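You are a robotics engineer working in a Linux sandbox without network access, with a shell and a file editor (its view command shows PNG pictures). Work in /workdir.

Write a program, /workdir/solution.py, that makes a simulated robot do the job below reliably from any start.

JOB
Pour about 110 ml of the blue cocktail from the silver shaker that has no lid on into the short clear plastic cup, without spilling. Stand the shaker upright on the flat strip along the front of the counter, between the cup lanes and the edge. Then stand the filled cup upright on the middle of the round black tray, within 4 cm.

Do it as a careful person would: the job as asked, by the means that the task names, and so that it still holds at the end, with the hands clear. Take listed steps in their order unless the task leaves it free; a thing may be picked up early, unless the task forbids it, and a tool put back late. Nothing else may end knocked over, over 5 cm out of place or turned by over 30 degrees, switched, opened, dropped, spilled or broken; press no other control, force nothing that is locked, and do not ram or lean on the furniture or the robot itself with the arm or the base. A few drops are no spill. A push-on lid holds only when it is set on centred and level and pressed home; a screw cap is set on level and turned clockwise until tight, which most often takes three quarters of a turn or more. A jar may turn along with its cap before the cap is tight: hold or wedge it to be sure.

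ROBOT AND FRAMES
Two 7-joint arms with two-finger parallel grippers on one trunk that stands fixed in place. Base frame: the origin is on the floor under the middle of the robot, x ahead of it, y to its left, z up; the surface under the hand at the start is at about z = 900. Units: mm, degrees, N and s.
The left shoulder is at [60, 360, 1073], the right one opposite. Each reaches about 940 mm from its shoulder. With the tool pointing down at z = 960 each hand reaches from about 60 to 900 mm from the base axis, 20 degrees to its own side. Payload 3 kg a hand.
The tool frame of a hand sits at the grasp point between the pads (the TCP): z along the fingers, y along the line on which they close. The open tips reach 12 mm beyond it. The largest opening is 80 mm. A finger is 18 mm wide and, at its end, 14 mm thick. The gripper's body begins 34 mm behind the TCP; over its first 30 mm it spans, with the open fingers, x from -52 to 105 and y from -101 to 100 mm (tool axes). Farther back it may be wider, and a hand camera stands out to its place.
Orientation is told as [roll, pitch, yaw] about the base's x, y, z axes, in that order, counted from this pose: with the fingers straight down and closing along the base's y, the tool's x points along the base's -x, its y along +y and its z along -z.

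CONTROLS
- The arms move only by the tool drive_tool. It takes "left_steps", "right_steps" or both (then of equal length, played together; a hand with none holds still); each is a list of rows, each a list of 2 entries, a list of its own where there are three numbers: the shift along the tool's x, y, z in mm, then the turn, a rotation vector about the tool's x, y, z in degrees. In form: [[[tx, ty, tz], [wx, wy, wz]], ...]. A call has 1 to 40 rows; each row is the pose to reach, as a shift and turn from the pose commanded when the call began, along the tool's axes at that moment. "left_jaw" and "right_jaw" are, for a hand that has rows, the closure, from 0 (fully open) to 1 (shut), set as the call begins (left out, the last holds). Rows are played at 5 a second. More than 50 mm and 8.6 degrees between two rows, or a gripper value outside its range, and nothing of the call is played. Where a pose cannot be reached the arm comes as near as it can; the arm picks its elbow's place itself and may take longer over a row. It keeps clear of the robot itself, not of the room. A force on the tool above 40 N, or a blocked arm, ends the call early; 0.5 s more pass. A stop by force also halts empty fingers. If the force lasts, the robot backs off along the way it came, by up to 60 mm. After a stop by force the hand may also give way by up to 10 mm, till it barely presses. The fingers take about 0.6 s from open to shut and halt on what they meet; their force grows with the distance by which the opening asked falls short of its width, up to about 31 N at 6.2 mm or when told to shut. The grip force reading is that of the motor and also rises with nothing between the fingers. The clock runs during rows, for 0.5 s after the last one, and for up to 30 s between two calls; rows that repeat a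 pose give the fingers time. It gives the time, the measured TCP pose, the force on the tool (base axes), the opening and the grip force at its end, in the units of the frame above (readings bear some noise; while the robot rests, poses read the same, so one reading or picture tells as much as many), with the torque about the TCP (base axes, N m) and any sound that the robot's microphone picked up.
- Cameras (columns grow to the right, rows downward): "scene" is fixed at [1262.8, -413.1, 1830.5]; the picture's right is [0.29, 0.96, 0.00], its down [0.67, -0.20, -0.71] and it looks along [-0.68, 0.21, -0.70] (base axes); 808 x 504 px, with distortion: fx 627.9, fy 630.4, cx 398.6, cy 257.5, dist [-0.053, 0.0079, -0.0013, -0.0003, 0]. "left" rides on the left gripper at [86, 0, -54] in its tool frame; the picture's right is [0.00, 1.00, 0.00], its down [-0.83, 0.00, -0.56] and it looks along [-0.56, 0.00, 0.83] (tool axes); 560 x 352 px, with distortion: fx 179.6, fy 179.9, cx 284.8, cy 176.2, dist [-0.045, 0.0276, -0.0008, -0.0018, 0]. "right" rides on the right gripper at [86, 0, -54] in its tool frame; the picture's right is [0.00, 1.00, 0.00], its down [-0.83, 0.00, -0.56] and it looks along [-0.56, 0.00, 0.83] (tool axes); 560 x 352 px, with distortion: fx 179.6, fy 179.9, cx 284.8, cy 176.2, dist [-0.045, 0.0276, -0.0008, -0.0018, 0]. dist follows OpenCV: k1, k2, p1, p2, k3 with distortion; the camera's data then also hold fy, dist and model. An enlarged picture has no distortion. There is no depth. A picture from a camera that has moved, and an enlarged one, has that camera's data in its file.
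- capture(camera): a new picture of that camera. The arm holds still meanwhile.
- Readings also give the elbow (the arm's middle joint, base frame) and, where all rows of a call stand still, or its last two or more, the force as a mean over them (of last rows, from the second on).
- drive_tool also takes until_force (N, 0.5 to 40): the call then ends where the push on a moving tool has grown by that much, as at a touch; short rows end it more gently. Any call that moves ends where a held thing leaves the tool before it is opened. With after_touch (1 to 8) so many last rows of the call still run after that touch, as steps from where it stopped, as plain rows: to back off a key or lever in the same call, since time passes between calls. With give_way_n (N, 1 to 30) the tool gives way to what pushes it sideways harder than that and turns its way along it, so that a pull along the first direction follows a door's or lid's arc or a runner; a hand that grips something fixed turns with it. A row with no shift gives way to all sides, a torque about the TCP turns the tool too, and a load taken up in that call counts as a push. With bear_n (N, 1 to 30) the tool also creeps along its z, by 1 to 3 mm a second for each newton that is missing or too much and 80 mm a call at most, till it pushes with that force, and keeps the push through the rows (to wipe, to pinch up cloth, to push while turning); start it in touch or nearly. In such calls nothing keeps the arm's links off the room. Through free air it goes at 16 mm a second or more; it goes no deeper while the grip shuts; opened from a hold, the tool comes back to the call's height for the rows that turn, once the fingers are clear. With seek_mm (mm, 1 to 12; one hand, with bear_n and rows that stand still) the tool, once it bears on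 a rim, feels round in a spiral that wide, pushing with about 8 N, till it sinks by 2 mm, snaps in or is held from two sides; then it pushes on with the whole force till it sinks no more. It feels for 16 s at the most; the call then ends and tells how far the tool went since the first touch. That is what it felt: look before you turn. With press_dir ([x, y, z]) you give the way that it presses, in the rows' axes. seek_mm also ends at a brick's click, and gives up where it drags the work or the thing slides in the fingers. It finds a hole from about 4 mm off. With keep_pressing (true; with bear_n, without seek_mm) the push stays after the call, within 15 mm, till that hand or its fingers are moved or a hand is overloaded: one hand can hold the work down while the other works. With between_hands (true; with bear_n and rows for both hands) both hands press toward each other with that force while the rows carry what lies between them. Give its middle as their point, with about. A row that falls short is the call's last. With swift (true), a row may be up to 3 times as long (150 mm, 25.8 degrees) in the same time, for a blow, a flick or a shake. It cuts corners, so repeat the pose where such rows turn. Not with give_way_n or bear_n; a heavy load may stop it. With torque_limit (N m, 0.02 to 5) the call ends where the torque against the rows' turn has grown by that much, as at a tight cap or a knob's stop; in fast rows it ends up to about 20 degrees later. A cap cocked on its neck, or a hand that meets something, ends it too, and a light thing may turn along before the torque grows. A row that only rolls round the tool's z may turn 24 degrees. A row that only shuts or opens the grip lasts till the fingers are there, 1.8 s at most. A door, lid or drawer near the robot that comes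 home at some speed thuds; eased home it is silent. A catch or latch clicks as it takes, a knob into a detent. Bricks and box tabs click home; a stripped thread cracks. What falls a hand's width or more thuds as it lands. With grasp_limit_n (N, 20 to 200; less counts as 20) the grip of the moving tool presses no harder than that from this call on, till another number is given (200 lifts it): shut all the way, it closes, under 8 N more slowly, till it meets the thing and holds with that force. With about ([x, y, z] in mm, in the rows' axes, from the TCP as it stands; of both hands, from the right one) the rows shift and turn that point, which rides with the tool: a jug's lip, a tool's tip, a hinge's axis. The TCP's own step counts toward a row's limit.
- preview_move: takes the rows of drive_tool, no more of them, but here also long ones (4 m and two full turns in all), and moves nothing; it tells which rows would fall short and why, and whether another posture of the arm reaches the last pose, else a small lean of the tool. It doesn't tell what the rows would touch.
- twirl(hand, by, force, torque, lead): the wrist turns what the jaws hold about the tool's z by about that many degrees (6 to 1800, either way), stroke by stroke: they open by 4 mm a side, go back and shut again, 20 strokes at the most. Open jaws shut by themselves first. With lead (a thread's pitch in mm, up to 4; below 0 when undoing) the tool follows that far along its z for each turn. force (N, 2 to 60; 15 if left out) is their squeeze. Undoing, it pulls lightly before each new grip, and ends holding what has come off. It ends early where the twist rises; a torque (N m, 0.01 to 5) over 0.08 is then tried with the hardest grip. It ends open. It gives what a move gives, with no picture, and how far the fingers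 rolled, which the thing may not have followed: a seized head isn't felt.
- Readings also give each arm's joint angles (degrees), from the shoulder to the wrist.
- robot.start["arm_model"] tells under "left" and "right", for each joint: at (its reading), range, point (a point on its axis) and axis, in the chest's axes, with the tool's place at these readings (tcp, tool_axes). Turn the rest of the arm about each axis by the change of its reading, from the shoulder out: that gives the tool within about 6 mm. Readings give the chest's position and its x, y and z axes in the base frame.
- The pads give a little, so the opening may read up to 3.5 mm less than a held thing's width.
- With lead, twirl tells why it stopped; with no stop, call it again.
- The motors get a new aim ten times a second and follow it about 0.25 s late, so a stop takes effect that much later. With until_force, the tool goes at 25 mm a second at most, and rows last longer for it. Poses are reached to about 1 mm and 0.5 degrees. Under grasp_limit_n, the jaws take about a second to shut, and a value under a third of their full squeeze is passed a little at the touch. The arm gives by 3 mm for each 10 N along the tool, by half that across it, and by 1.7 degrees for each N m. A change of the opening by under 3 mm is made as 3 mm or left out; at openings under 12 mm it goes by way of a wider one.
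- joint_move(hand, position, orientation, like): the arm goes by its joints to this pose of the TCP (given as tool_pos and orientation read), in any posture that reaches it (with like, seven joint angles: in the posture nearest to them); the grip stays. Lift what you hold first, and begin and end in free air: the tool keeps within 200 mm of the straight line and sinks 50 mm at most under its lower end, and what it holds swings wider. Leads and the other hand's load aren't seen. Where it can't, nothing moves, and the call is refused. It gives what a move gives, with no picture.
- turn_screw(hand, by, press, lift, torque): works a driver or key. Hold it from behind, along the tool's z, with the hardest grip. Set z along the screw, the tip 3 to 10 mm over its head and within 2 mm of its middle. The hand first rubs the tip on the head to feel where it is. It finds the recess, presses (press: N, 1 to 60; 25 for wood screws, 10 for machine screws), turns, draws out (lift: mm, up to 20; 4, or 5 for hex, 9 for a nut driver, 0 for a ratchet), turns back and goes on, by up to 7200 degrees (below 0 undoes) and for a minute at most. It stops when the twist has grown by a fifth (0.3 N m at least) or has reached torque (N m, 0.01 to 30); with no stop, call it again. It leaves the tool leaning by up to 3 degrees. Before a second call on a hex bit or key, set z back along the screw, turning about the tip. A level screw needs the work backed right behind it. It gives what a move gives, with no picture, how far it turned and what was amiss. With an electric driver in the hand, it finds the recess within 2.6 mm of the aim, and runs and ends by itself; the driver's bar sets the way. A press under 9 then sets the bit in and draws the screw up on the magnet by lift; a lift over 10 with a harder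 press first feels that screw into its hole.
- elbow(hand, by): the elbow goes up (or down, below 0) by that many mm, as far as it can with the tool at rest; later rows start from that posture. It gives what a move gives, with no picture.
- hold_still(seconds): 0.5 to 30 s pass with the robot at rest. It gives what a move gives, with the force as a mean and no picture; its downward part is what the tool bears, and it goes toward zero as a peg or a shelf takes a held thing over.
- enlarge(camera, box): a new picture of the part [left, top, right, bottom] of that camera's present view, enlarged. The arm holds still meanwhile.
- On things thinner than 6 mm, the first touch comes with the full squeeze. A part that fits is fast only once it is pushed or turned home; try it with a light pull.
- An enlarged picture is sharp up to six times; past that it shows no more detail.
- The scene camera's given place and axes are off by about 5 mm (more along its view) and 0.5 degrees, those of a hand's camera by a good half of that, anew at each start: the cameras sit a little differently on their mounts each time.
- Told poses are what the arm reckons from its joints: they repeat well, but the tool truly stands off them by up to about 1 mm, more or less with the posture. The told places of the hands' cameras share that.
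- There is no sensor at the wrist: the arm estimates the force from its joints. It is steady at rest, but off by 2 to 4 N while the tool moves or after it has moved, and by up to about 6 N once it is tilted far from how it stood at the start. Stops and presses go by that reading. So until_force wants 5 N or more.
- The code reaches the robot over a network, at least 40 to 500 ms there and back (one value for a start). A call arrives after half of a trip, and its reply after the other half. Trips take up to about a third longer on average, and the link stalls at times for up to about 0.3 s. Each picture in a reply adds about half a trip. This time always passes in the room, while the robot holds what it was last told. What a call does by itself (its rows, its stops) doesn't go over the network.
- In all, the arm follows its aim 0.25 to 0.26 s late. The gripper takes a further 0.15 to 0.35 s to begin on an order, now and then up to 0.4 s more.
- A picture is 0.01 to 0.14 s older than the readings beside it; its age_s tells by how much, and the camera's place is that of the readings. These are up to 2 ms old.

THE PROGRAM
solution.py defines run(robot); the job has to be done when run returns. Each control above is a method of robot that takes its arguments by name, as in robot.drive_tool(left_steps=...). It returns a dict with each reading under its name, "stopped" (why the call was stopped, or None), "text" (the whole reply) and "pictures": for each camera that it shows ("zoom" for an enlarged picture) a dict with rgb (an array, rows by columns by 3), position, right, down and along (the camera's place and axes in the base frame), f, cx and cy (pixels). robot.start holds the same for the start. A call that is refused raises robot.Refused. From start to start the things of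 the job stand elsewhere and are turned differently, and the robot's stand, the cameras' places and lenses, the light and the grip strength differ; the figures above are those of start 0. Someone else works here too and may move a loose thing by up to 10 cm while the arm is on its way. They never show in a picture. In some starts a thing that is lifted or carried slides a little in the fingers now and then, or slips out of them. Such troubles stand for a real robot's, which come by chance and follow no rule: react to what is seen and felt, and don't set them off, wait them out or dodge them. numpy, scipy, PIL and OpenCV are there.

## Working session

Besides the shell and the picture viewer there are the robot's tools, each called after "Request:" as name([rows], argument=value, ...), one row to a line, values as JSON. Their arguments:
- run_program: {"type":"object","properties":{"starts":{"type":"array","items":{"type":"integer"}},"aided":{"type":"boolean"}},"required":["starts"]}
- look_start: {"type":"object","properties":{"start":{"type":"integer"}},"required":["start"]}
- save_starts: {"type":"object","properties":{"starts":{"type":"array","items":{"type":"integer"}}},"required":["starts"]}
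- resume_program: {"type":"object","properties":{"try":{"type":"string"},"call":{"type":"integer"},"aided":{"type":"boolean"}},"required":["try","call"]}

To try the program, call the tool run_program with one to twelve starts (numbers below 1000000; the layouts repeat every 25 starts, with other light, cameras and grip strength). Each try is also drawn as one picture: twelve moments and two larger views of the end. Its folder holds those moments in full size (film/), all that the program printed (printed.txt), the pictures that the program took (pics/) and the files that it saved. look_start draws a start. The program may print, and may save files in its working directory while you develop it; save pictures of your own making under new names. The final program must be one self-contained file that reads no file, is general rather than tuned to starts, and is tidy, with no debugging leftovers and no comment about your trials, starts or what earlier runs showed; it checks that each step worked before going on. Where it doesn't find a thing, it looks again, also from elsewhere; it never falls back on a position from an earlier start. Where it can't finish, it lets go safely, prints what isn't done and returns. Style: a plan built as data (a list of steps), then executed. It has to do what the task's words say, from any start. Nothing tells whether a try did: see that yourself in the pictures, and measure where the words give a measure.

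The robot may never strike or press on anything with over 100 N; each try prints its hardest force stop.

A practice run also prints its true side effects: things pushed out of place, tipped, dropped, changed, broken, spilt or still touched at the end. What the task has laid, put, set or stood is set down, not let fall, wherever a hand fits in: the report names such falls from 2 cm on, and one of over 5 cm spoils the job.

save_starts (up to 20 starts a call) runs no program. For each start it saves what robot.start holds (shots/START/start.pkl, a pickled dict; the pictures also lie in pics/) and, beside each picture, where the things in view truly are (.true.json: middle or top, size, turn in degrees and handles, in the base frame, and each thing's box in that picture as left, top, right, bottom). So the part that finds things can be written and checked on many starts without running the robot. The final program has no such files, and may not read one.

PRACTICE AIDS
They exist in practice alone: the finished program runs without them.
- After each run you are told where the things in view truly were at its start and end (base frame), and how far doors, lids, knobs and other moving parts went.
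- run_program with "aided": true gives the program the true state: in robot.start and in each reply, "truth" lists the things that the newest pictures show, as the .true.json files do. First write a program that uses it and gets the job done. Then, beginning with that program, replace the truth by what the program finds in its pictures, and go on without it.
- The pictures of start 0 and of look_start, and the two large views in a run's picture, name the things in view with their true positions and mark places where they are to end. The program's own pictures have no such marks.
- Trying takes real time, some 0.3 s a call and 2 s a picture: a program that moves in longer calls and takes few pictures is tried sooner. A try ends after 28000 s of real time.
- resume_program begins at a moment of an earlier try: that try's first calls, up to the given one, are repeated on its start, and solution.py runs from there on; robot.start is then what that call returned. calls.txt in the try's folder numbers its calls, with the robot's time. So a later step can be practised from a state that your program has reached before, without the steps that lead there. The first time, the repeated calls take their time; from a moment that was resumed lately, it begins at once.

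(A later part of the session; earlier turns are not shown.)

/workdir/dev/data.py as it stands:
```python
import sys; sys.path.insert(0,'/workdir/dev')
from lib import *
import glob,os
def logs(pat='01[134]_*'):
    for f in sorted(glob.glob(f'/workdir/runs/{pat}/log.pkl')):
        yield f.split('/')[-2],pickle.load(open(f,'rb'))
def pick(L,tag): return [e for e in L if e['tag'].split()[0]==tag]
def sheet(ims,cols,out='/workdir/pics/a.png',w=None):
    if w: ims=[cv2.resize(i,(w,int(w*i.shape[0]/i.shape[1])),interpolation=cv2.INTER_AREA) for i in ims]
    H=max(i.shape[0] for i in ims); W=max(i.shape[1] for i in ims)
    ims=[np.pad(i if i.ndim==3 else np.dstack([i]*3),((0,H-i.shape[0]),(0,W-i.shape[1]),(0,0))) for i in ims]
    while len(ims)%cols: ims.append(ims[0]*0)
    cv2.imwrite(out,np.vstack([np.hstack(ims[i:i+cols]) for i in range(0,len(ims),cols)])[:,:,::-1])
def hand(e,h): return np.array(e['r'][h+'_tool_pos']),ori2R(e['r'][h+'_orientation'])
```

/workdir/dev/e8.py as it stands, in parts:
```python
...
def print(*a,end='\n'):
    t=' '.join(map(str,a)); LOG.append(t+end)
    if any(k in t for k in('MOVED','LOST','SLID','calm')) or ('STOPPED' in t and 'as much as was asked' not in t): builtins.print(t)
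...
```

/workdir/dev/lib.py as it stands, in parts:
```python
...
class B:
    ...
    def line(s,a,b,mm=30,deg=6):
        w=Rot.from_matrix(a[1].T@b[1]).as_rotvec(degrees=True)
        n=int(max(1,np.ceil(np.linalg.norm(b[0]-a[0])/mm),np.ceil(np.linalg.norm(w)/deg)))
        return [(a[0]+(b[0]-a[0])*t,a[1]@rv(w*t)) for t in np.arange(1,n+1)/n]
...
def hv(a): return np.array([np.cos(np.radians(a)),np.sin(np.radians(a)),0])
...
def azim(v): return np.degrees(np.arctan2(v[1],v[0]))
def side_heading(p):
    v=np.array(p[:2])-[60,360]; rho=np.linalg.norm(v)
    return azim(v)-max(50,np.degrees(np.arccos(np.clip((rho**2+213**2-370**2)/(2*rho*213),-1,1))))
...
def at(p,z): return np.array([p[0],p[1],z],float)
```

View /workdir/pics/a.png

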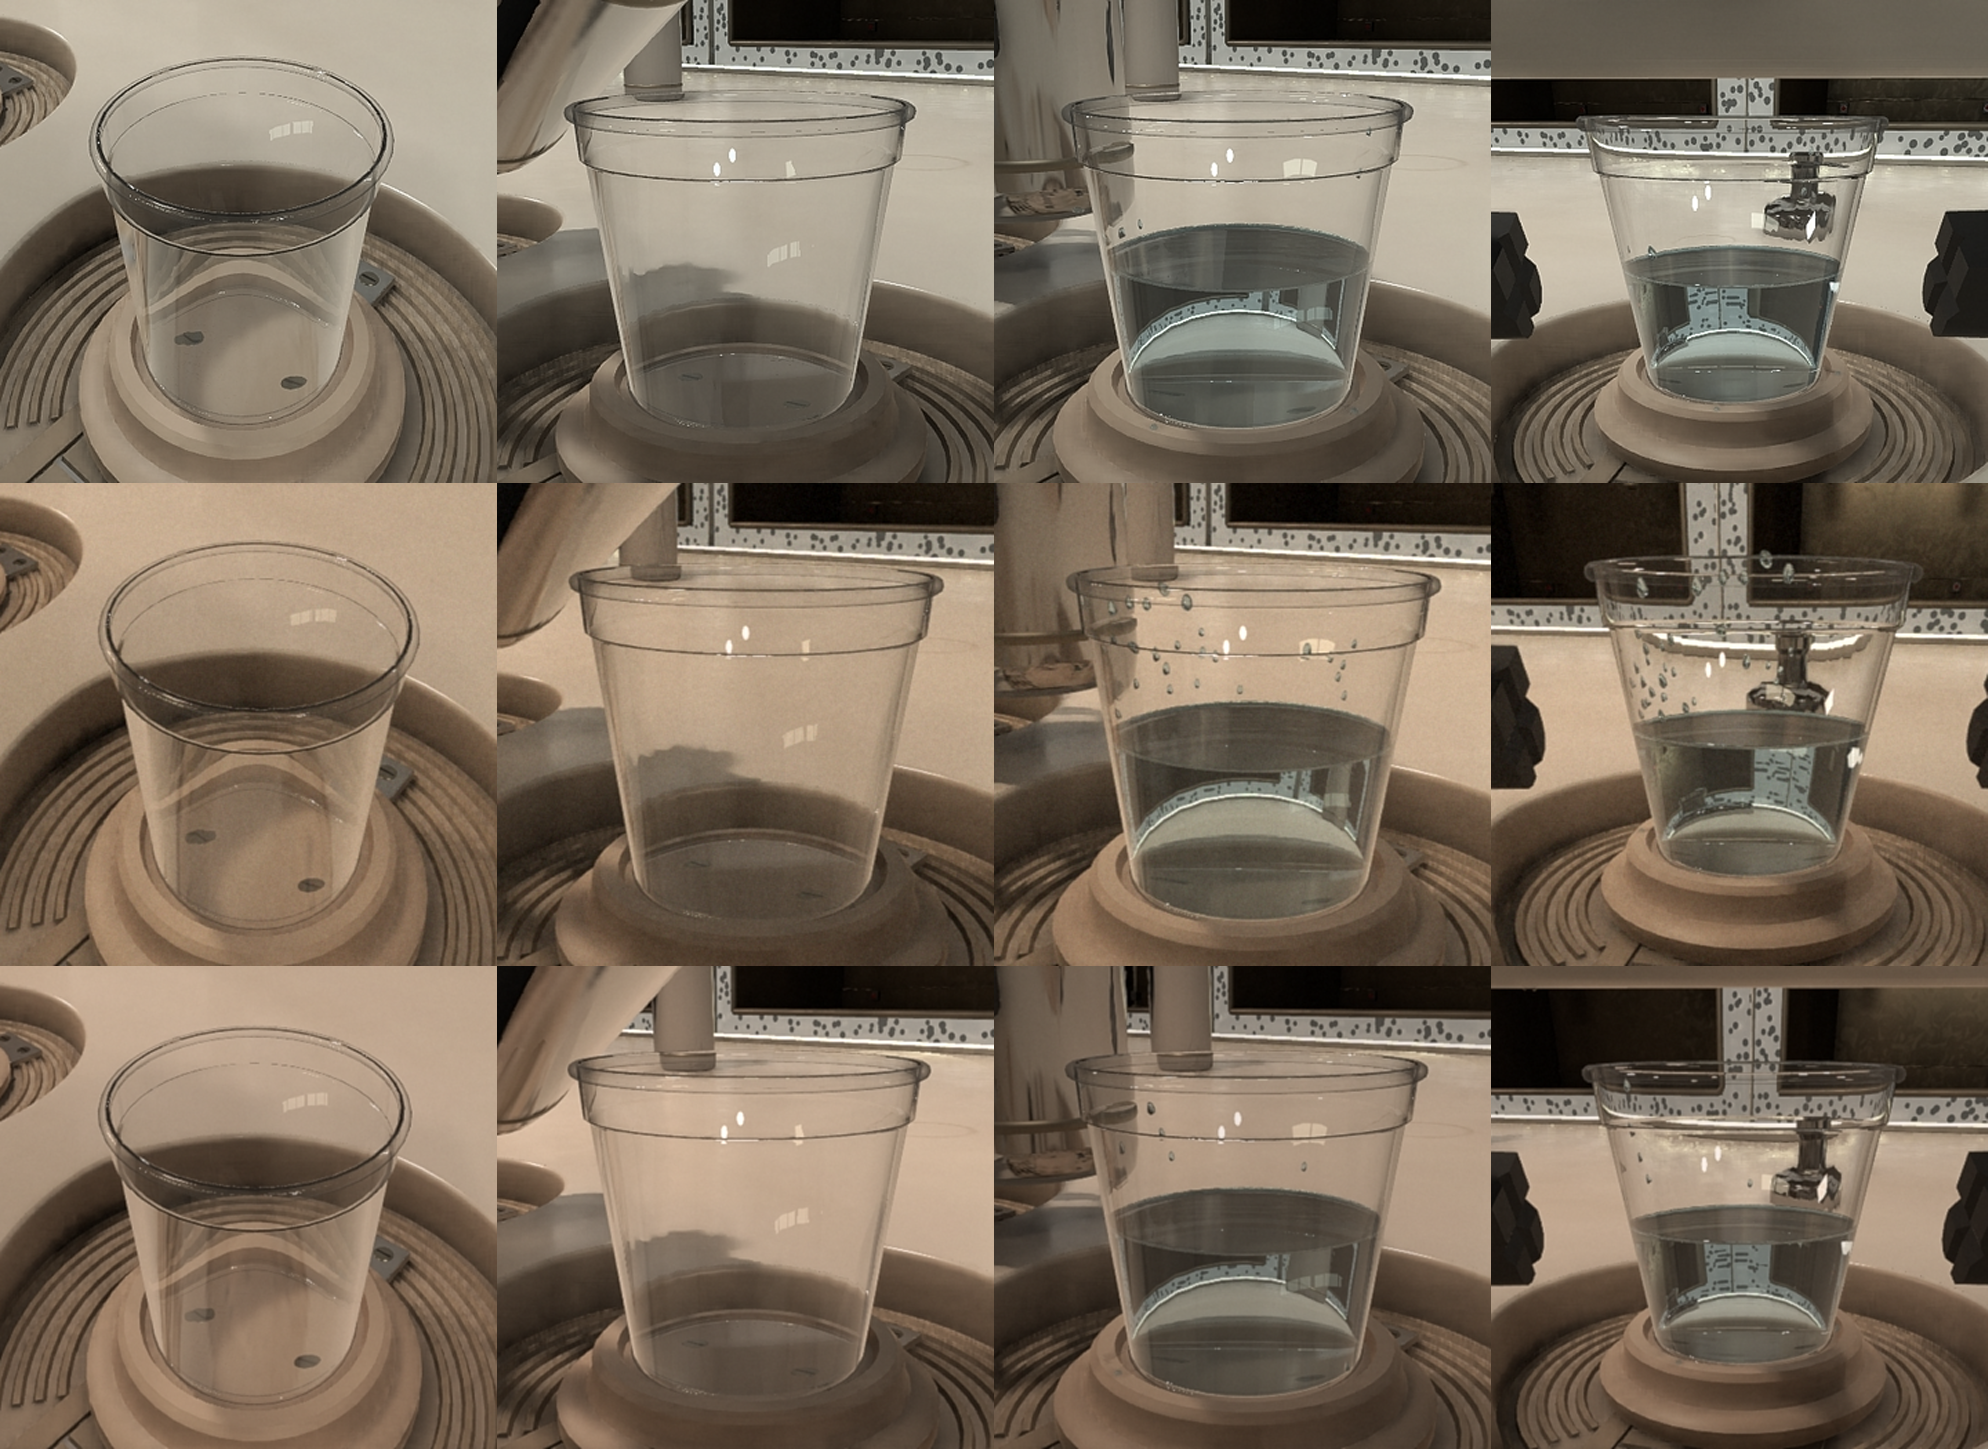

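```bash
cd /workdir/dev && cat > vis.py <<'E'
import numpy as np, cv2
from scipy.ndimage import map_coordinates

class View:
    def __init__(self, picture, blur=0.7):
        self.position = np.array(picture["position"], float)
        self.axes = np.array([picture[k] for k in ("right", "down", "along")], float)
        self.focal = np.array([picture["f"], picture.get("fy", picture["f"])])
        self.centre = np.array([picture["cx"], picture["cy"]])
        self.dist = picture.get("dist")
        self.log = np.log(cv2.GaussianBlur(picture["rgb"].astype(np.float32), (0, 0), blur) + 8)
        self.grey = self.log.mean(axis=2)

    def project(self, points):
        local = (np.asarray(points) - self.position) @ self.axes.T
        depth = np.maximum(local[..., 2], 1e-3)
        x, y = local[..., 0] / depth, local[..., 1] / depth
        if self.dist is not None:
            k1, k2, p1, p2, k3 = self.dist
            rr = x * x + y * y
            k = 1 + rr * (k1 + rr * (k2 + rr * k3))
            x, y = (x * k + 2 * p1 * x * y + p2 * (rr + 2 * x * x),
                    y * k + p1 * (rr + 2 * y * y) + 2 * p2 * x * y)
        return np.stack([x, y], -1) * self.focal + self.centre

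    def read(self, pixels, image=None):
        image = self.grey if image is None else image
        return map_coordinates(image, [pixels[..., 1], pixels[..., 0]], order=1, cval=np.nan)

    def across(self, curves, offsets, image=None):
        pixels = self.project(curves)
        normal = np.gradient(pixels, axis=-2)[..., ::-1] * [1, -1]
        normal /= np.linalg.norm(normal, axis=-1, keepdims=True) + 1e-9
        return [self.read(pixels + o * normal, image) for o in offsets]

def arc(radius, height=0.0, middle=0.0, half=180.0, n=48):
    a = np.radians(middle + half * (2 * (np.arange(n) + 0.5) / n - 1))
    return np.stack([radius * np.cos(a), radius * np.sin(a), np.full(n, float(height))], -1)

def search(score, start, span, step, finest):
    """Coarse-to-fine grid search; span and step are given for each coordinate."""
    best, span, step = np.array(start, float), np.array(span, float), np.array(step, float)
    while True:
        ticks = [np.arange(-(s // d), s // d + 1) * d for s, d in zip(span, step)]
        grid = best + np.stack(np.meshgrid(*ticks), -1).reshape(-1, len(best))
        values = np.concatenate([score(part) for part in np.array_split(grid, len(grid) // 4000 + 1)])
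        best = grid[np.argmax(values)]
        if step.max() <= finest:
            return best, float(values.max())
        step = step / 2
        span = np.where(span > 0, 3 * step, 0)

def support(contrast, scale):
    return np.nan_to_num(np.tanh(contrast / scale)).mean(axis=-1)

def dark_line(view, curves, gap):
    a, mid, b = view.across(curves, (-gap, 0, gap))
    return support(np.minimum(a, b) * 0.5 + (a + b) * 0.25 - mid, 0.08)

def dark_disc(view, centres, radius, margin, n=48):
    inner, outer = (view.read(view.project(centres[:, None] + arc(radius + m, n=n))) for m in (-margin, margin))
    return support(outer - inner, 0.5)
E
cat > v.py <<'E'
from data import *
from vis import *
import time
for n,L in logs():
    s=n.ljust(12)
    e=pick(L,'survey')[0]; v=View(e['pic']); sh=np.array(e['T']['cocktail shaker']['centre']); tr=np.array(e['T']['round tray']['centre'])
    t=time.time()
    f=lambda c:dark_disc(v,c,40,4,32)
    b,q=search(f,[380,10,1065],[240,240,0],[4,4,4],1); s+=' sh %s %.2f'%((b-sh)[:2].round(1),q)
    g=lambda c:f(c)*(np.linalg.norm(c[:,:2]-sh[:2],axis=1)>40)
    b,q=search(g,[380,10,1065],[240,240,0],[4,4,4],1); s+=' 2nd %s %.2f'%(b[:2].round(),q)
    b,q=search(lambda c:dark_disc(v,c,175,10),[420,-400,924],[240,350,0],[8,8,8],2); s+=' tray %s %.2f'%((b-tr)[:2].round(1),q)
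    e=pick(L,'above')[0]; v=View(e['pic'])
    b,q=search(lambda c:dark_disc(v,c,40.5,1.2,64),at(sh,1065),[20,20,0],[1,1,1],.25); h=hv(side_heading(sh)); d=b-sh; s+=' above fw %.1f lat %.1f %.2f'%(d@h,np.cross(h,d)[2],q)
    b,q=search(lambda c:dark_disc(v,c,40.5,1.2,64),at(sh,1065),[12,12,12],[1.5,1.5,1.5],.25); d=b-at(sh,1065); s+=' 3d %.1f %.1f %.1f %.2f'%(d@h,np.cross(h,d)[2],d[2],q)
    print(s,'%.1fs'%(time.time()-t))
E
python3 v.py
```

```text
011_start15  sh [-2.  1.] 0.96 2nd [299. 199.] 0.52 tray [8. 6.] 0.53 above fw -2.8 lat -1.8 0.89 3d -4.9 -1.6 5.4 0.99 0.3s
011_start18  sh [2. 3.] 0.97 2nd [543.  77.] 0.44 tray [ 4. 11.] 0.58 above fw -1.1 lat -1.1 0.98 3d -0.9 -1.1 -0.9 0.99 0.3s
011_start5   sh [ 3. -6.] 0.98 2nd [530.  70.] 0.51 tray [ 5. -2.] 0.44 above fw 5.5 lat 5.4 0.91 3d 2.9 5.4 5.1 0.98 0.2s
013_start1   sh [-1. -1.] 0.99 2nd [301. 191.] 0.47 tray [2. 1.] 0.99 above fw -0.1 lat -1.0 0.94 3d -1.8 -0.9 3.6 0.98 0.3s
013_start10  sh [ 1. -1.] 0.98 2nd [458. 101.] 0.44 tray [5. 7.] 0.44 above fw 1.0 lat -0.4 0.97 3d 0.6 -0.3 1.3 0.98 0.2s
013_start11  sh [3. 0.] 0.98 2nd [462. 101.] 0.47 tray [ 3. 16.] 0.53 above fw -1.4 lat 3.2 0.98 3d -1.6 3.2 0.8 0.98 0.2s
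013_start12  sh [ 4. -5.] 0.96 2nd [461. 100.] 0.46 tray [ 2. 17.] 0.45 above fw 2.9 lat 2.2 0.95 3d 1.2 2.1 2.6 0.98 0.2s
013_start2   sh [ 3. -1.] 0.95 2nd [462. 102.] 0.46 tray [2. 4.] 0.47 above fw -1.1 lat 1.7 0.98 3d -1.8 2.2 2.2 0.98 0.2s
013_start3   sh [-3. -4.] 0.98 2nd [516.  78.] 0.47 tray [-8. 20.] 0.41 above fw 3.8 lat -0.1 0.95 3d 1.7 -0.1 3.9 0.98 0.2s
013_start4   sh [-1. -2.] 0.95 2nd [518.  83.] 0.47 tray [ 0. 24.] 0.36 above fw 2.0 lat -1.4 0.95 3d 0.1 -1.3 3.8 0.98 0.2s
013_start6   sh [1. 1.] 0.99 2nd [494.  71.] 0.48 tray [ 3. 19.] 0.50 above fw -0.6 lat 0.4 0.97 3d -0.0 0.4 -1.5 0.99 0.2s
013_start7   sh [ 1. -2.] 0.99 2nd [513.  80.] 0.43 tray [2. 3.] 0.44 above fw 0.8 lat 1.9 0.86 3d 1.7 1.7 -3.2 0.99 0.2s
013_start9   sh [ 4. -2.] 0.98 2nd [462. 135.] 0.47 tray [ 0. 23.] 0.33 above fw -0.9 lat 1.2 0.96 3d -2.6 1.4 3.6 0.99 0.2s
014_start13  sh [ 2. -5.] 1.00 2nd [461. 100.] 0.48 tray [2. 1.] 0.52 above fw 2.7 lat 3.0 0.93 3d 0.3 2.9 4.9 0.99 0.2s
014_start14  sh [-3.  3.] 1.00 2nd [457. 134.] 0.44 tray [3. 7.] 0.63 above fw -1.8 lat -3.1 0.95 3d -1.1 -3.1 -2.2 0.99 0.2s
014_start17  sh [2. 0.] 0.94 2nd [459. 103.] 0.46 tray [1. 7.] 0.52 above fw -0.9 lat -0.5 0.94 3d -0.3 -0.5 -1.9 0.97 0.2s
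014_start19  sh [ 1. -5.] 1.00 2nd [525.  83.] 0.44 tray [ 6. 11.] 0.52 above fw 2.6 lat 1.5 0.94 3d 0.8 1.6 3.9 0.99 0.2s
014_start20  sh [ 0. -1.] 1.00 2nd [459. 101.] 0.44 tray [-1. 32.] 0.29 above fw 1.3 lat -0.9 0.97 3d 0.8 -0.7 1.7 0.98 0.2s
014_start21  sh [-5. -3.] 0.98 2nd [289. 189.] 0.50 tray [-3.  0.] 0.53 above fw 4.6 lat -4.3 0.56 3d -0.4 -3.4 8.4 0.99 0.2s
014_start22  sh [ 6. -1.] 0.98 2nd [544.  84.] 0.50 tray [ 5. -1.] 0.52 above fw -1.1 lat 5.1 0.94 3d -3.3 5.2 4.7 0.98 0.2s
014_start23  sh [ 1. -2.] 0.97 2nd [551.  79.] 0.55 tray [ 0. 18.] 0.47 above fw -1.1 lat -0.6 0.78 3d -3.7 -0.1 6.6 0.98 0.2s
014_start24  sh [-2.  0.] 0.96 2nd [457. 103.] 0.44 tray [ 3. -2.] 0.69 above fw 0.8 lat -2.9 0.91 3d -1.1 -3.2 2.8 0.94 0.2s
014_start41  sh [3. 1.] 1.00 2nd [462. 102.] 0.47 tray [ 4. 21.] 0.52 above fw -1.7 lat 2.0 0.98 3d -1.5 2.0 -0.2 0.99 0.2s
```

```bash
cd /workdir/dev && cat > v.py <<'E'
from data import *
ims=[]
for n,L in logs('013_start[249]'):
    for t in('above','cup_pre'):
        im=pick(L,t)[0]['pic']['rgb']; im=(255*(im/255.)**.6).astype(np.uint8); im=cv2.resize(im,None,fx=1.75,fy=1.75,interpolation=cv2.INTER_CUBIC); ims.append(im)
sheet(ims,2)
E
python3 v.py
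```

```text
(no output)
```

View /workdir/pics/a.png

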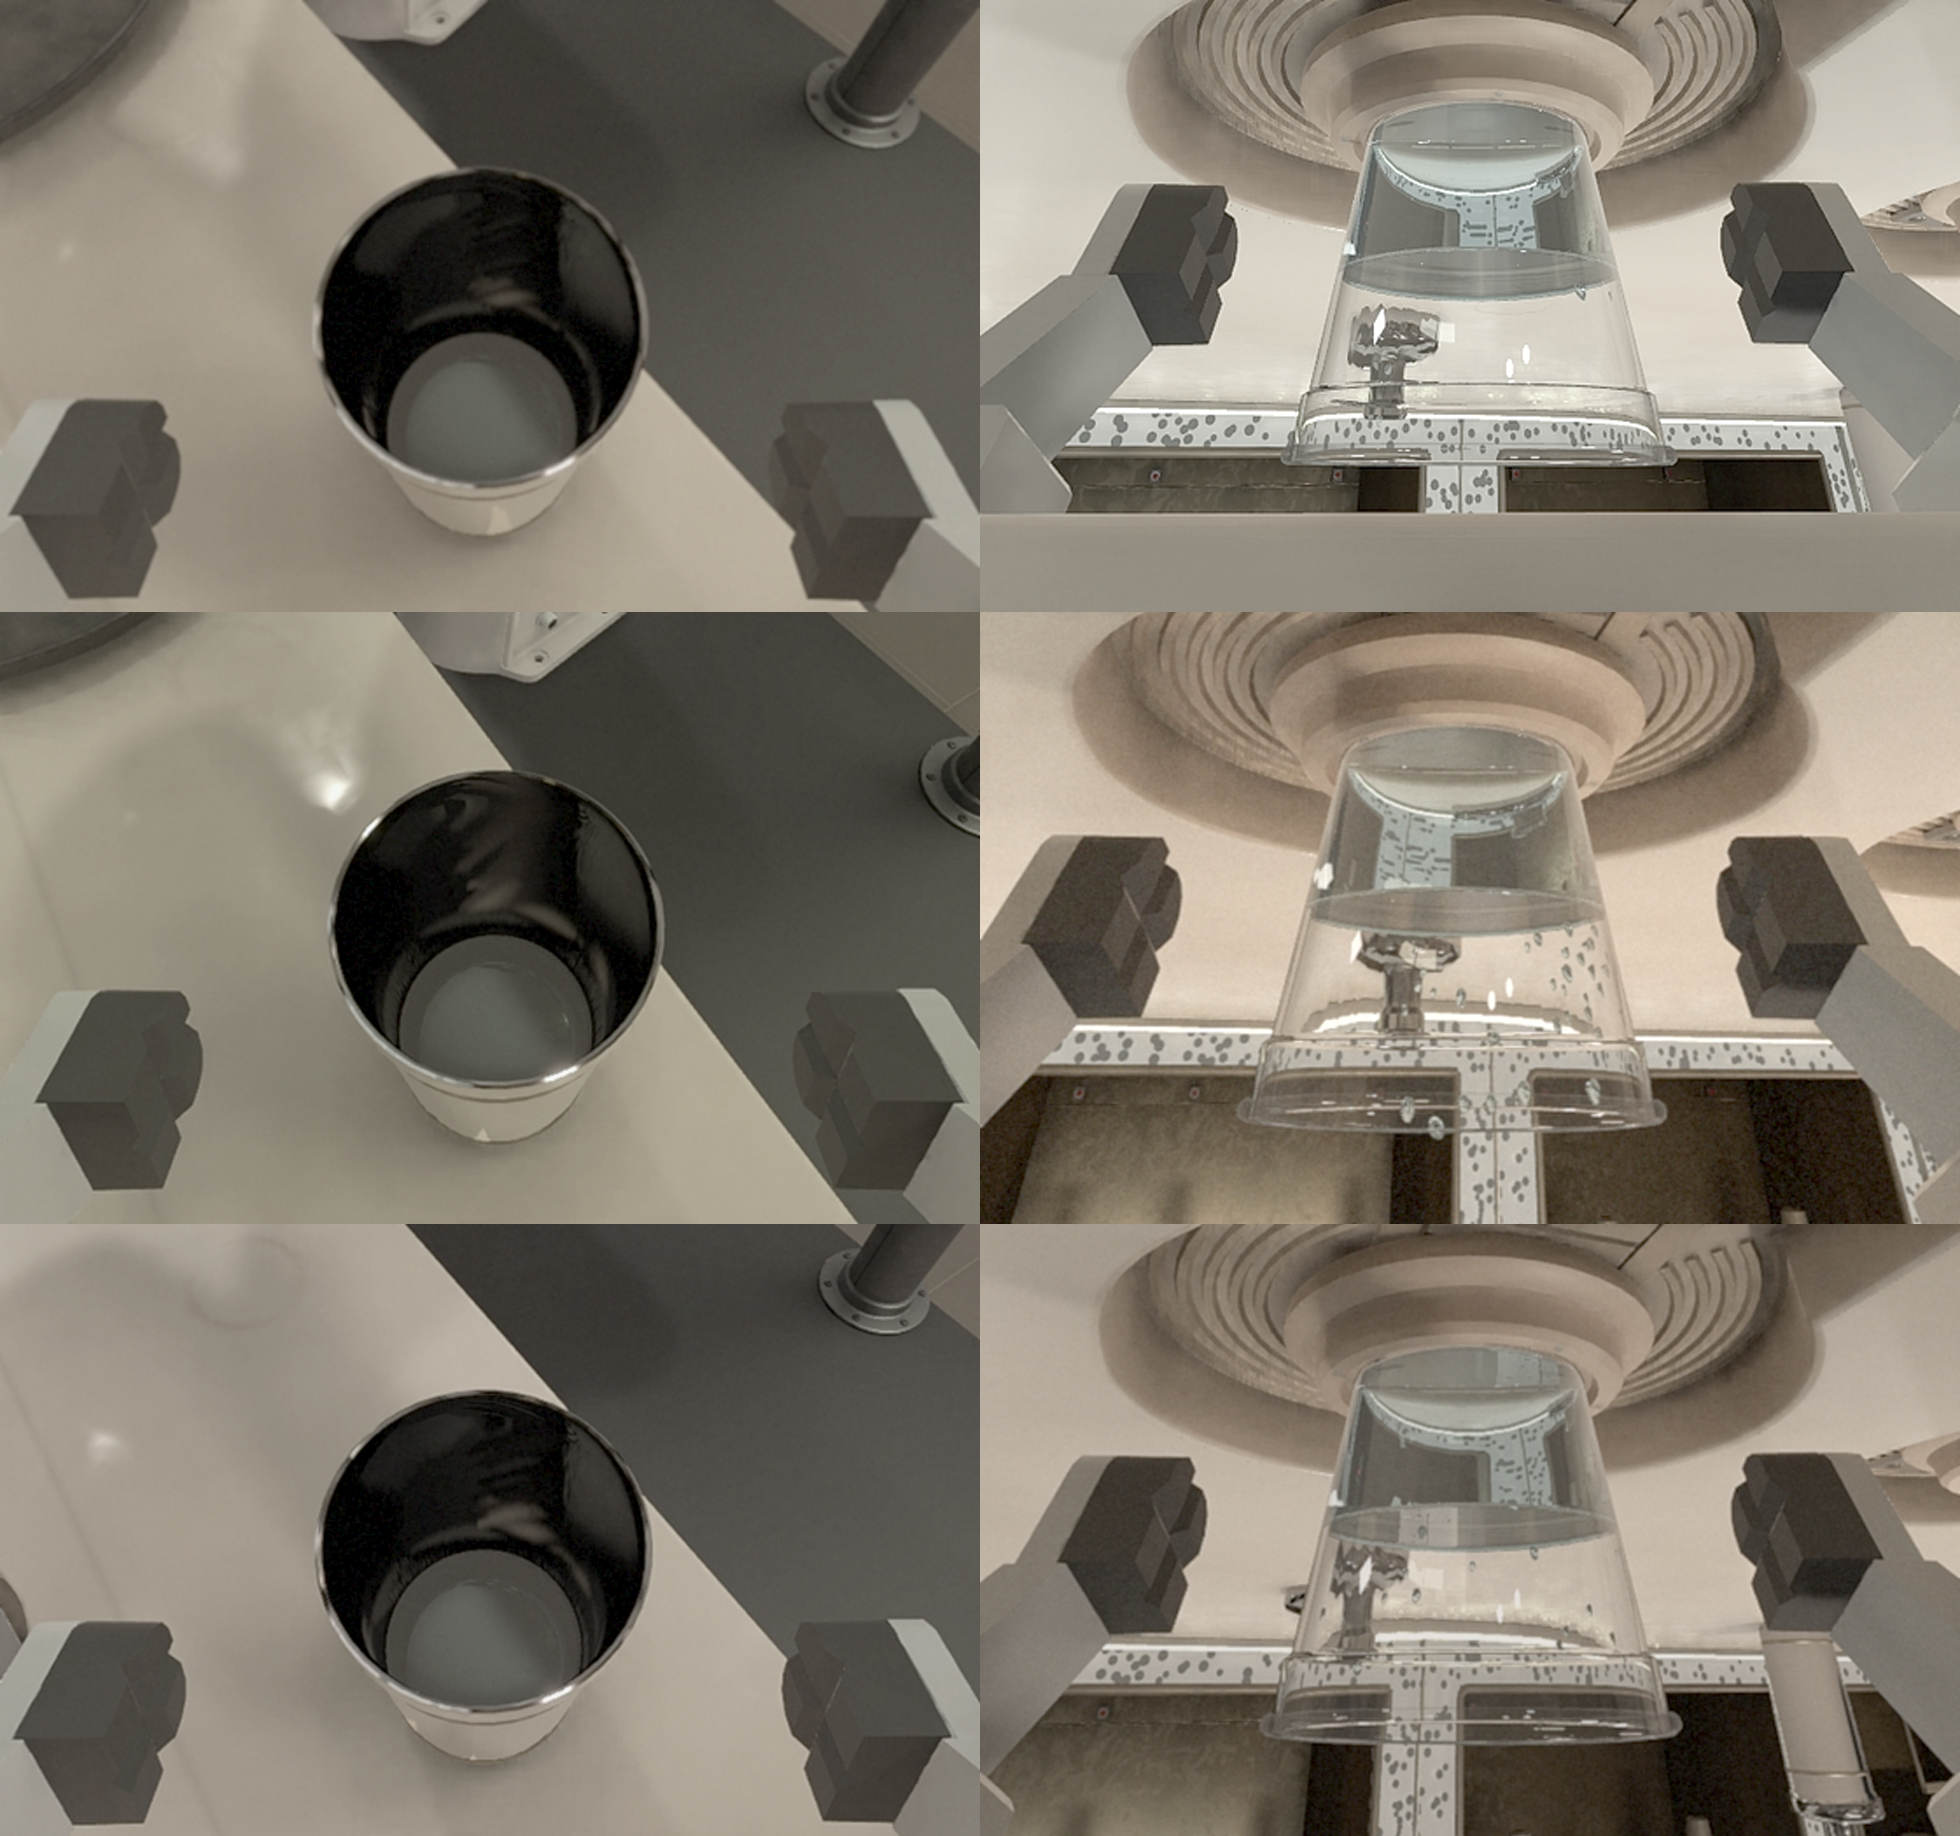

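```bash
cd /workdir/dev && cat > v.py <<'E'
from data import *
from vis import *
n,L=next(logs('013_start9'))
e=pick(L,'above')[0]; v=View(e['pic']); p,R=hand(e,'left')
ys,zs=np.meshgrid(np.arange(-65,65,.1),np.arange(25,-20,-.1))
X=p+np.stack([0*ys+0,ys,zs],-1)@R.T
im=np.nan_to_num(v.read(v.project(X)),nan=5); im=np.clip((im-3)/2.3*255,0,255).astype(np.uint8)
im=np.dstack([im]*3)
for y in range(-60,61,5): cv2.line(im,((y+65)*10,0),((y+65)*10,449),(255,0,0) if y%10==0 else (0,120,255),1)
for z in range(-15,25,5): cv2.line(im,(0,(25-z)*10),(1299,(25-z)*10),(255,0,0) if z%10==0 else (0,120,255),1)
a=cv2.resize(im[:,0:350],None,fx=2,fy=2); b=cv2.resize(im[:,950:1300],None,fx=2,fy=2)
sheet([a,b],2)
E
python3 v.py
```

```text
(no output)
```

View /workdir/pics/a.png

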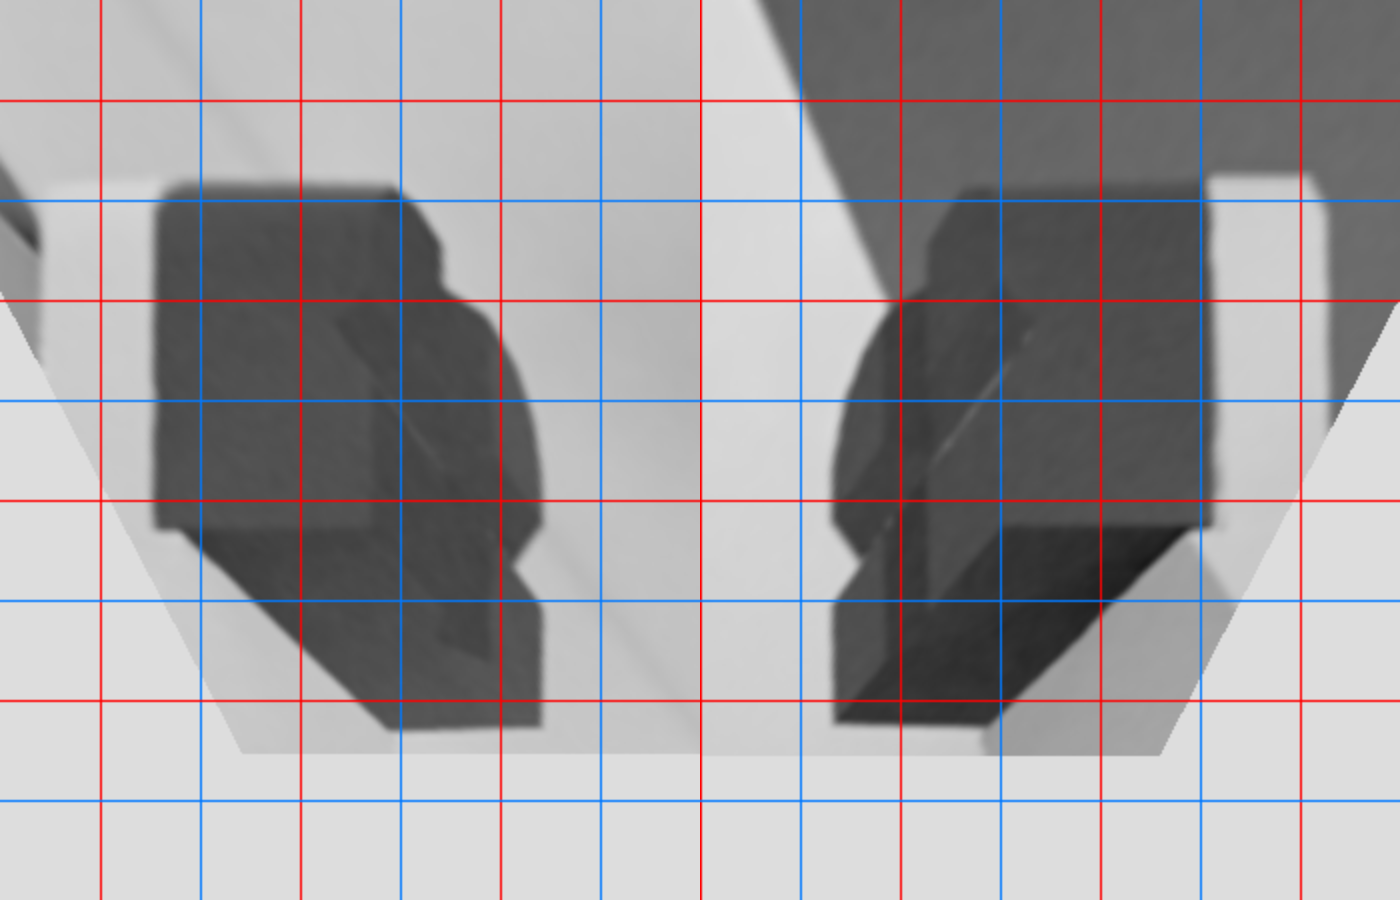

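```bash
cd /workdir/dev && cat >> vis.py <<'E'

PAD_OUTLINE = [(56.5, 15.7), (44.2, 15.7), (38, 5), (37.4, -1), (37.4, -11.3), (45, -11.3), (56.5, -0.5), (56.5, 15.7)]

def mount_error(view, tcp, turn, outline=PAD_OUTLINE):
    corners = np.array([(0, y, z) for y, z in outline], float)
    sides = np.linspace(corners[:-1], corners[1:], 8, axis=1)[:, 1:-1]
    sides = np.concatenate([sides, sides[:, ::-1] * [1, -1, 1]])
    def score(shifts):
        inner, outer = view.across(tcp + (sides - shifts[:, None, None]) @ turn.T, (SG*1.2, -SG*1.2))
        return support(outer - inner, 0.5).mean(axis=-1)
    return search(score, [0, 0, 0], [8, 8, 8], [1, 1, 1], 0.15)
SG=1
E
cat > v.py <<'E'
from data import *
from vis import *
import vis,time
A=[];Bq=[]
for n,L in logs():
    s=n.ljust(12); t=time.time(); row=[]
    for tag,h in(('survey','left'),('above','left'),('low90','left'),('cup_far','right'),('cup_pre','right')):
        e=pick(L,tag)[0]; v=View(e['pic']); b,q=mount_error(v,*hand(e,h)); s+=' %s %.2f|'%(b.round(1),q); row.append(b)
    A.append(row)
    print(s,'%.1fs'%(time.time()-t))
A=np.array(A); print(A.mean(0),A.std(0)); np.save('mount.npy',A)
E
python3 v.py
```

```text
011_start15  [-1.  -1.4  2.8] 0.90| [-0.6 -1.2  3.2] 0.53| [-1.  -1.4  2.9] 0.85| [ 6.  -0.8 -2.8] 0.90| [ 6.5 -1.  -3. ] 0.85| 0.4s
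011_start18  [ 3.8 -0.6 -3.6] 0.93| [ 4.  -0.6 -3.9] 0.72| [ 3.4 -0.8 -4.1] 0.90| [-0.8  1.9  1.5] 0.92| [-0.6  1.2  1.2] 0.85| 0.4s
011_start5   [-1.8  5.2 -4.5] 0.84| [-0.5  5.  -4.8] 0.49| [-1.6  5.2 -5.2] 0.87| [-2.   1.   2.5] 0.92| [-1.8  0.5  2.4] 0.85| 0.4s
013_start1   [-0.6 -1.1 -0.4] 0.90| [-0.2 -1.2 -0.6] 0.75| [-0.6 -0.8 -0.9] 0.89| [ 5.4  0.2 -2.5] 0.88| [ 5.6 -0.1 -2.5] 0.86| 0.4s
013_start10  [ 2.  -1.1 -4. ] 0.87| [ 2.9 -0.9 -3.9] 0.76| [ 1.9 -0.6 -3.8] 0.86| [ 2.4 -1.5 -1.2] 0.95| [ 2.9 -2.1 -1.5] 0.84| 0.4s
013_start11  [ 3.2  2.9 -2.5] 0.90| [ 3.8  2.6 -2.4] 0.67| [ 3.2  3.4 -2.8] 0.87| [ 5.8  3.1 -4.9] 0.93| [ 6.1  2.9 -5.4] 0.84| 0.4s
013_start12  [ 0.2  2.6 -3.9] 0.91| [ 1.   2.  -3.5] 0.60| [ 0.4  2.4 -4. ] 0.88| [ 5.   1.  -4.2] 0.93| [ 5.5  0.6 -3.9] 0.86| 0.4s
013_start2   [ 1.8  2.4 -1.1] 0.87| [ 1.4  1.5 -1.4] 0.64| [ 1.8  2.2 -1. ] 0.82| [ 4.6 -0.6 -8.2] 0.93| [ 5.  -0.5 -7.6] 0.71| 0.4s
013_start3   [-1.4 -0.2 -3.8] 0.92| [-0.9 -0.2 -3.9] 0.67| [-0.9 -0.2 -3.8] 0.90| [ 3.2 -1.8 -2.1] 0.94| [ 3.8 -2.  -2.4] 0.86| 0.4s
013_start4   [-1.2 -1.  -2. ] 0.91| [-1.1 -1.  -2.4] 0.55| [-1.5 -0.9 -2.6] 0.87| [0.5 3.1 2. ] 0.87| [0.2 2.6 1.6] 0.82| 0.4s
013_start6   [ 3.6  0.5 -5.1] 0.87| [ 4.6  0.  -5.4] 0.70| [ 4.2 -0.2 -5.8] 0.90| [-0.5 -1.5  0.9] 0.90| [ 0.5 -1.9  0.6] 0.85| 0.4s
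013_start7   [ 5.5  2.  -6.4] 0.88| [ 6.   1.6 -6.6] 0.76| [ 5.6  1.9 -6.5] 0.86| [ 3.1  4.5 -1. ] 0.91| [ 3.6  3.6 -1.2] 0.82| 0.4s
013_start9   [0.  1.1 0.2] 0.93| [ 0.2  0.8 -0.1] 0.77| [ 0.2  1.  -0.2] 0.90| [ 2.5 -0.1  0.6] 0.84| [ 2.8 -0.5  0.9] 0.82| 0.4s
014_start13  [-0.4  3.  -2.2] 0.94| [-0.5  3.  -1.9] 0.65| [-0.5  3.5 -1.9] 0.93| [ 4.9  1.1 -3.4] 0.95| [ 5.5  0.8 -2.5] 0.88| 0.4s
014_start14  [ 5.6 -3.4 -3.6] 0.91| [ 6.  -3.  -3.8] 0.67| [ 6.1 -3.  -4.1] 0.90| [ 4.9  3.  -3.6] 0.92| [ 5.   2.5 -3.8] 0.83| 0.4s
014_start17  [ 3.5 -0.6 -3.6] 0.89| [ 4.5 -0.5 -4.5] 0.68| [ 3.4 -0.2 -4.4] 0.85| [ 3.4  0.  -2.5] 0.93| [ 4.   0.4 -2.4] 0.89| 0.4s
014_start19  [-1.   1.1 -2. ] 0.92| [-0.2  1.  -2.4] 0.78| [-0.5  1.8 -2.5] 0.86| [ 0.5  0.8 -6.6] 0.94| [ 0.8  0.5 -6.1] 0.73| 0.4s
014_start20  [ 1.6  0.  -4. ] 0.88| [ 1.6 -1.  -4. ] 0.74| [ 1.2 -0.8 -3.9] 0.88| [ 1.1 -0.9 -3.6] 0.95| [ 1.4 -1.4 -3.4] 0.77| 0.4s
014_start21  [-3.9 -3.6 -0.8] 0.91| [-1.6 -3.1 -1.1] 0.57| [-3.8 -3.6 -1. ] 0.91| [ 3.1 -0.6 -5.4] 0.93| [ 3.5 -1.  -5.5] 0.83| 0.4s
014_start22  [0.5 4.6 2. ] 0.84| [1.5 4.  1.4] 0.50| [0.  4.9 1.1] 0.83| [-0.4  3.4 -4.9] 0.94| [-0.1  2.6 -4.1] 0.72| 0.4s
014_start23  [-1.9  0.1  2.4] 0.91| [-1.4 -0.2  2.4] 0.55| [-1.9  0.4  2.1] 0.90| [ 0.2 -2.4 -5.5] 0.92| [ 0.4 -2.6 -6.5] 0.68| 0.4s
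014_start24  [ 1.1 -2.4 -1.5] 0.93| [ 2.5 -2.8 -2. ] 0.65| [ 1.2 -2.5 -2.1] 0.91| [ 5.4 -1.8 -0.9] 0.88| [ 5.9 -1.9 -0.4] 0.84| 0.4s
014_start41  [ 3.2  1.9 -3.1] 0.90| [ 3.9  1.2 -3.4] 0.78| [ 3.1  2.4 -3.5] 0.89| [ 6.5  3.5 -6.6] 0.90| [ 6.6  3.  -6.4] 0.75| 0.4s
[[ 0.98  0.52 -2.21]
 [ 1.6   0.3  -2.38]
 [ 1.03  0.61 -2.52]
 [ 2.82  0.64 -2.72]
 [ 3.17  0.27 -2.68]] [[2.46 2.28 2.34]
 [2.38 2.08 2.38]
 [2.48 2.32 2.35]
 [2.47 1.96 2.87]
 [2.52 1.85 2.78]]
```

```bash
cd /workdir/dev && python3 - <<'E'
s=open('vis.py').read()
s=s[:s.index('PAD_OUTLINE =')]+'''PAD_OUTLINE = [(56.5, 18), (44.2, 18), (38, 7.3), (37.4, 1.3), (37.4, -9), (45, -9), (56.5, 1.8), (56.5, 18)]

def mount_error(view, tcp, turn, outline=PAD_OUTLINE):
    corners = np.array([(-2, y, z) for y, z in outline], float)
    sides = np.linspace(corners[:-1], corners[1:], 8, axis=1)[:, 1:-1]
    sides = np.concatenate([sides, sides[:, ::-1] * [1, -1, 1]])
    def score(shifts):
        inner, outer = view.across(tcp + (sides - shifts[:, None, None]) @ turn.T, (1.2, -1.2))
        return support(outer - inner, 0.5).mean(axis=-1)
    return search(score, [0, 0, 0], [9, 9, 9], [1, 1, 1], 0.15)
'''
open('vis.py','w').write(s)
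E
cat >> data.py <<'E'
from vis import *
def mounts(L):
    return {h:mount_error(View(pick(L,t)[0]['pic']),*hand(pick(L,t)[0],h))[0] for t,h in(('survey','left'),('cup_far','right'))}
def cview(e,h,M,blur=.7):
    v=View(e['pic'],blur); v.position=v.position+hand(e,h)[1]@M[h]; return v
E
cat > v.py <<'E'
from data import *
A=[]
for n,L in logs():
    s=n.ljust(12); M=mounts(L)
    e=pick(L,'above')[0]; v=cview(e,'left',M); sh=at(e['T']['cocktail shaker']['centre'],1065); h=hv(side_heading(sh))
    b,q=search(lambda c:dark_disc(v,c,40.5,1.2,64),at(sh,1065),[20,20,0],[1,1,1],.25); d=b-sh; row=[d@h,np.cross(h,d)[2],q]
    b,q=search(lambda c:dark_disc(v,c,40.5,1.2,64),at(sh,1065),[12,12,12],[1.5,1.5,1.5],.25); d=b-at(sh,1065); row+=[d@h,np.cross(h,d)[2],d[2],q]
    cup=at(e['T']['plastic cup']['centre'],969.5)
    e=pick(L,'cup_far_zoom')[0]; v=cview(e,'right',M); f=lambda c:dark_line(v,c[:,None]+arc(40),2)
    b,q=search(f,[850,-70,969.5],[200,240,0],[2,2,2],.5); row+=[*(b-cup)[:2],q]
    b,q=search(lambda c:f(c)*(np.linalg.norm(c-cup,axis=1)>25),[850,-70,969.5],[200,240,0],[2,2,2],.5); row+=[q]
    print(s,np.array(row)); A.append(row)
print(np.mean(A,0),np.std(A,0))
E
time python3 v.py
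```

```text
011_start15  [-1.23 -0.2   0.98 -1.59 -0.03  0.75  0.99 -0.5   0.    0.73  0.25]
011_start18  [-1.23 -0.33  0.98 -1.43 -0.5   1.12  0.99  0.    0.5   0.79  0.21]
011_start5   [ 0.04 -0.25  0.95 -0.61  0.28  2.44  0.98  4.    1.5   0.39  0.26]
013_start1   [-1.07  0.33  0.98 -1.2   0.37  0.75  0.98 -0.5   0.5   0.64  0.23]
013_start10  [-0.3   0.47  0.96 -1.02  0.85  2.06  0.98  3.    1.5   0.52  0.28]
013_start11  [-0.79 -0.07  0.98 -1.33  0.24  2.06  0.98  3.5   0.    0.58  0.27]
013_start12  [-0.51 -0.74  0.97 -1.04 -0.42  1.88  0.98  1.5   0.5   0.65  0.26]
013_start2   [-0.42 -0.67  0.98 -0.82 -0.19  1.5   0.98  3.5   1.5   0.47  0.27]
013_start3   [-0.7  -0.38  0.98 -0.96  0.02  1.31  0.98 -0.5  -1.5   0.81  0.27]
013_start4   [-0.77 -0.19  0.98 -0.99 -0.18  0.94  0.98  1.5  -0.5   0.6   0.21]
013_start6   [-1.49 -0.17  0.98 -1.88 -0.02  1.31  0.99 -5.   -5.    0.63  0.25]
013_start7   [ 0.07 -0.5   0.98 -0.53 -0.26  1.69  0.99  1.5  -1.    0.69  0.21]
013_start9   [-0.9  -0.03  0.99 -1.05  0.18  0.75  0.99  0.5   1.    0.64  0.19]
014_start13  [ 1.24  0.13  0.96 -0.75 -0.08  2.81  0.99  2.    1.    0.69  0.26]
014_start14  [-0.5  -0.04  0.98 -0.76  0.13  1.5   0.99  0.   -1.5   0.8   0.2 ]
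014_start17  [-0.88  0.2   0.97 -0.8   0.02 -0.19  0.97 -0.5  -2.    0.78  0.28]
014_start19  [-0.03  0.25  0.98 -0.24  0.54  1.12  0.99  1.5   2.5   0.67  0.19]
014_start20  [-0.01 -0.79  0.96 -0.78 -0.65  2.06  0.98  3.5   4.    0.44  0.24]
014_start21  [ 0.43  0.36  0.95 -1.41  0.25  2.25  0.99  3.5   0.5   0.32  0.22]
014_start22  [0.43 0.35 0.98 0.06 0.59 1.12 0.98 3.   1.5  0.38 0.26]
014_start23  [-0.65 -0.45  0.97 -1.08 -0.32  1.31  0.98  2.    0.5   0.61  0.3 ]
014_start24  [ 0.14 -1.51  0.91 -0.72 -0.96  1.69  0.94  2.5  -1.    0.58  0.27]
014_start41  [-1.47 -0.29  0.98 -1.76  0.23  1.5   0.99  3.    0.5   0.56  0.28]
[-0.46 -0.2   0.97 -0.99  0.    1.47  0.98  1.43  0.22  0.61  0.25] [0.66 0.45 0.02 0.45 0.41 0.65 0.01 2.02 1.74 0.14 0.03]
real	0m21.502s
user	0m20.897s
sys	0m0.800s
```

```bash
cd /workdir/dev && cat > v.py <<'E'
from data import *
import pickle
D=[]
for n,L in logs():
    M=mounts(L); d={}
    for t in('cup_far_zoom','cup_high','cup_watch','cup_pre','calm','ref','cup_post'):
        e=pick(L,t)[0]; d[t]=(cview(e,'right',M),at(e['T']['plastic cup']['centre'],e['T']['plastic cup']['foot_top_z'][0]))
    D.append((n,d))
def heading(v,c): return azim(v.position-c)
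for tag,name,r,z,half in(('cup_far_zoom','rim',40,74.5,180),('cup_high','rim',40,74.5,180),('cup_high','step',38,62.5,85),('cup_watch','step',38,62.5,85),('cup_watch','rim',40,74.5,180)):
    A=[]
    for n,d in D:
        v,c=d[tag]; a=heading(v,c); cur=arc(r,z,a,half,64)
        b,q=search(lambda p:dark_line(v,p[:,None]+cur,2.5),c,[10,10,6],[1,1,.5],.15); e=b-c
        A.append([-e@hv(a),np.cross(hv(a),e)[2],e[2],q])
    print(tag,name,np.median(A,0),np.std(A,0),np.min(A,0)[3])
E
time python3 v.py
```

```text
cup_far_zoom rim [-5.27 -0.06  3.69  0.79] [0.89 1.41 1.56 0.04] 0.6508108377456665
cup_high rim [-2.57  0.22  2.62  0.97] [0.56 0.97 0.84 0.03] 0.9061746597290039
cup_high step [-1.68  0.18  0.56  0.7 ] [2.83 1.41 2.11 0.1 ] 0.3678836524486542
cup_watch step [-3.18 -0.13  1.5   0.89] [2.08 1.03 0.65 0.04] 0.7714473009109497
cup_watch rim [-2.21 -0.01 -1.44  0.62] [1.94 1.15 1.96 0.05] 0.47654351592063904
real	0m19.262s
user	0m17.254s
sys	0m2.182s
```

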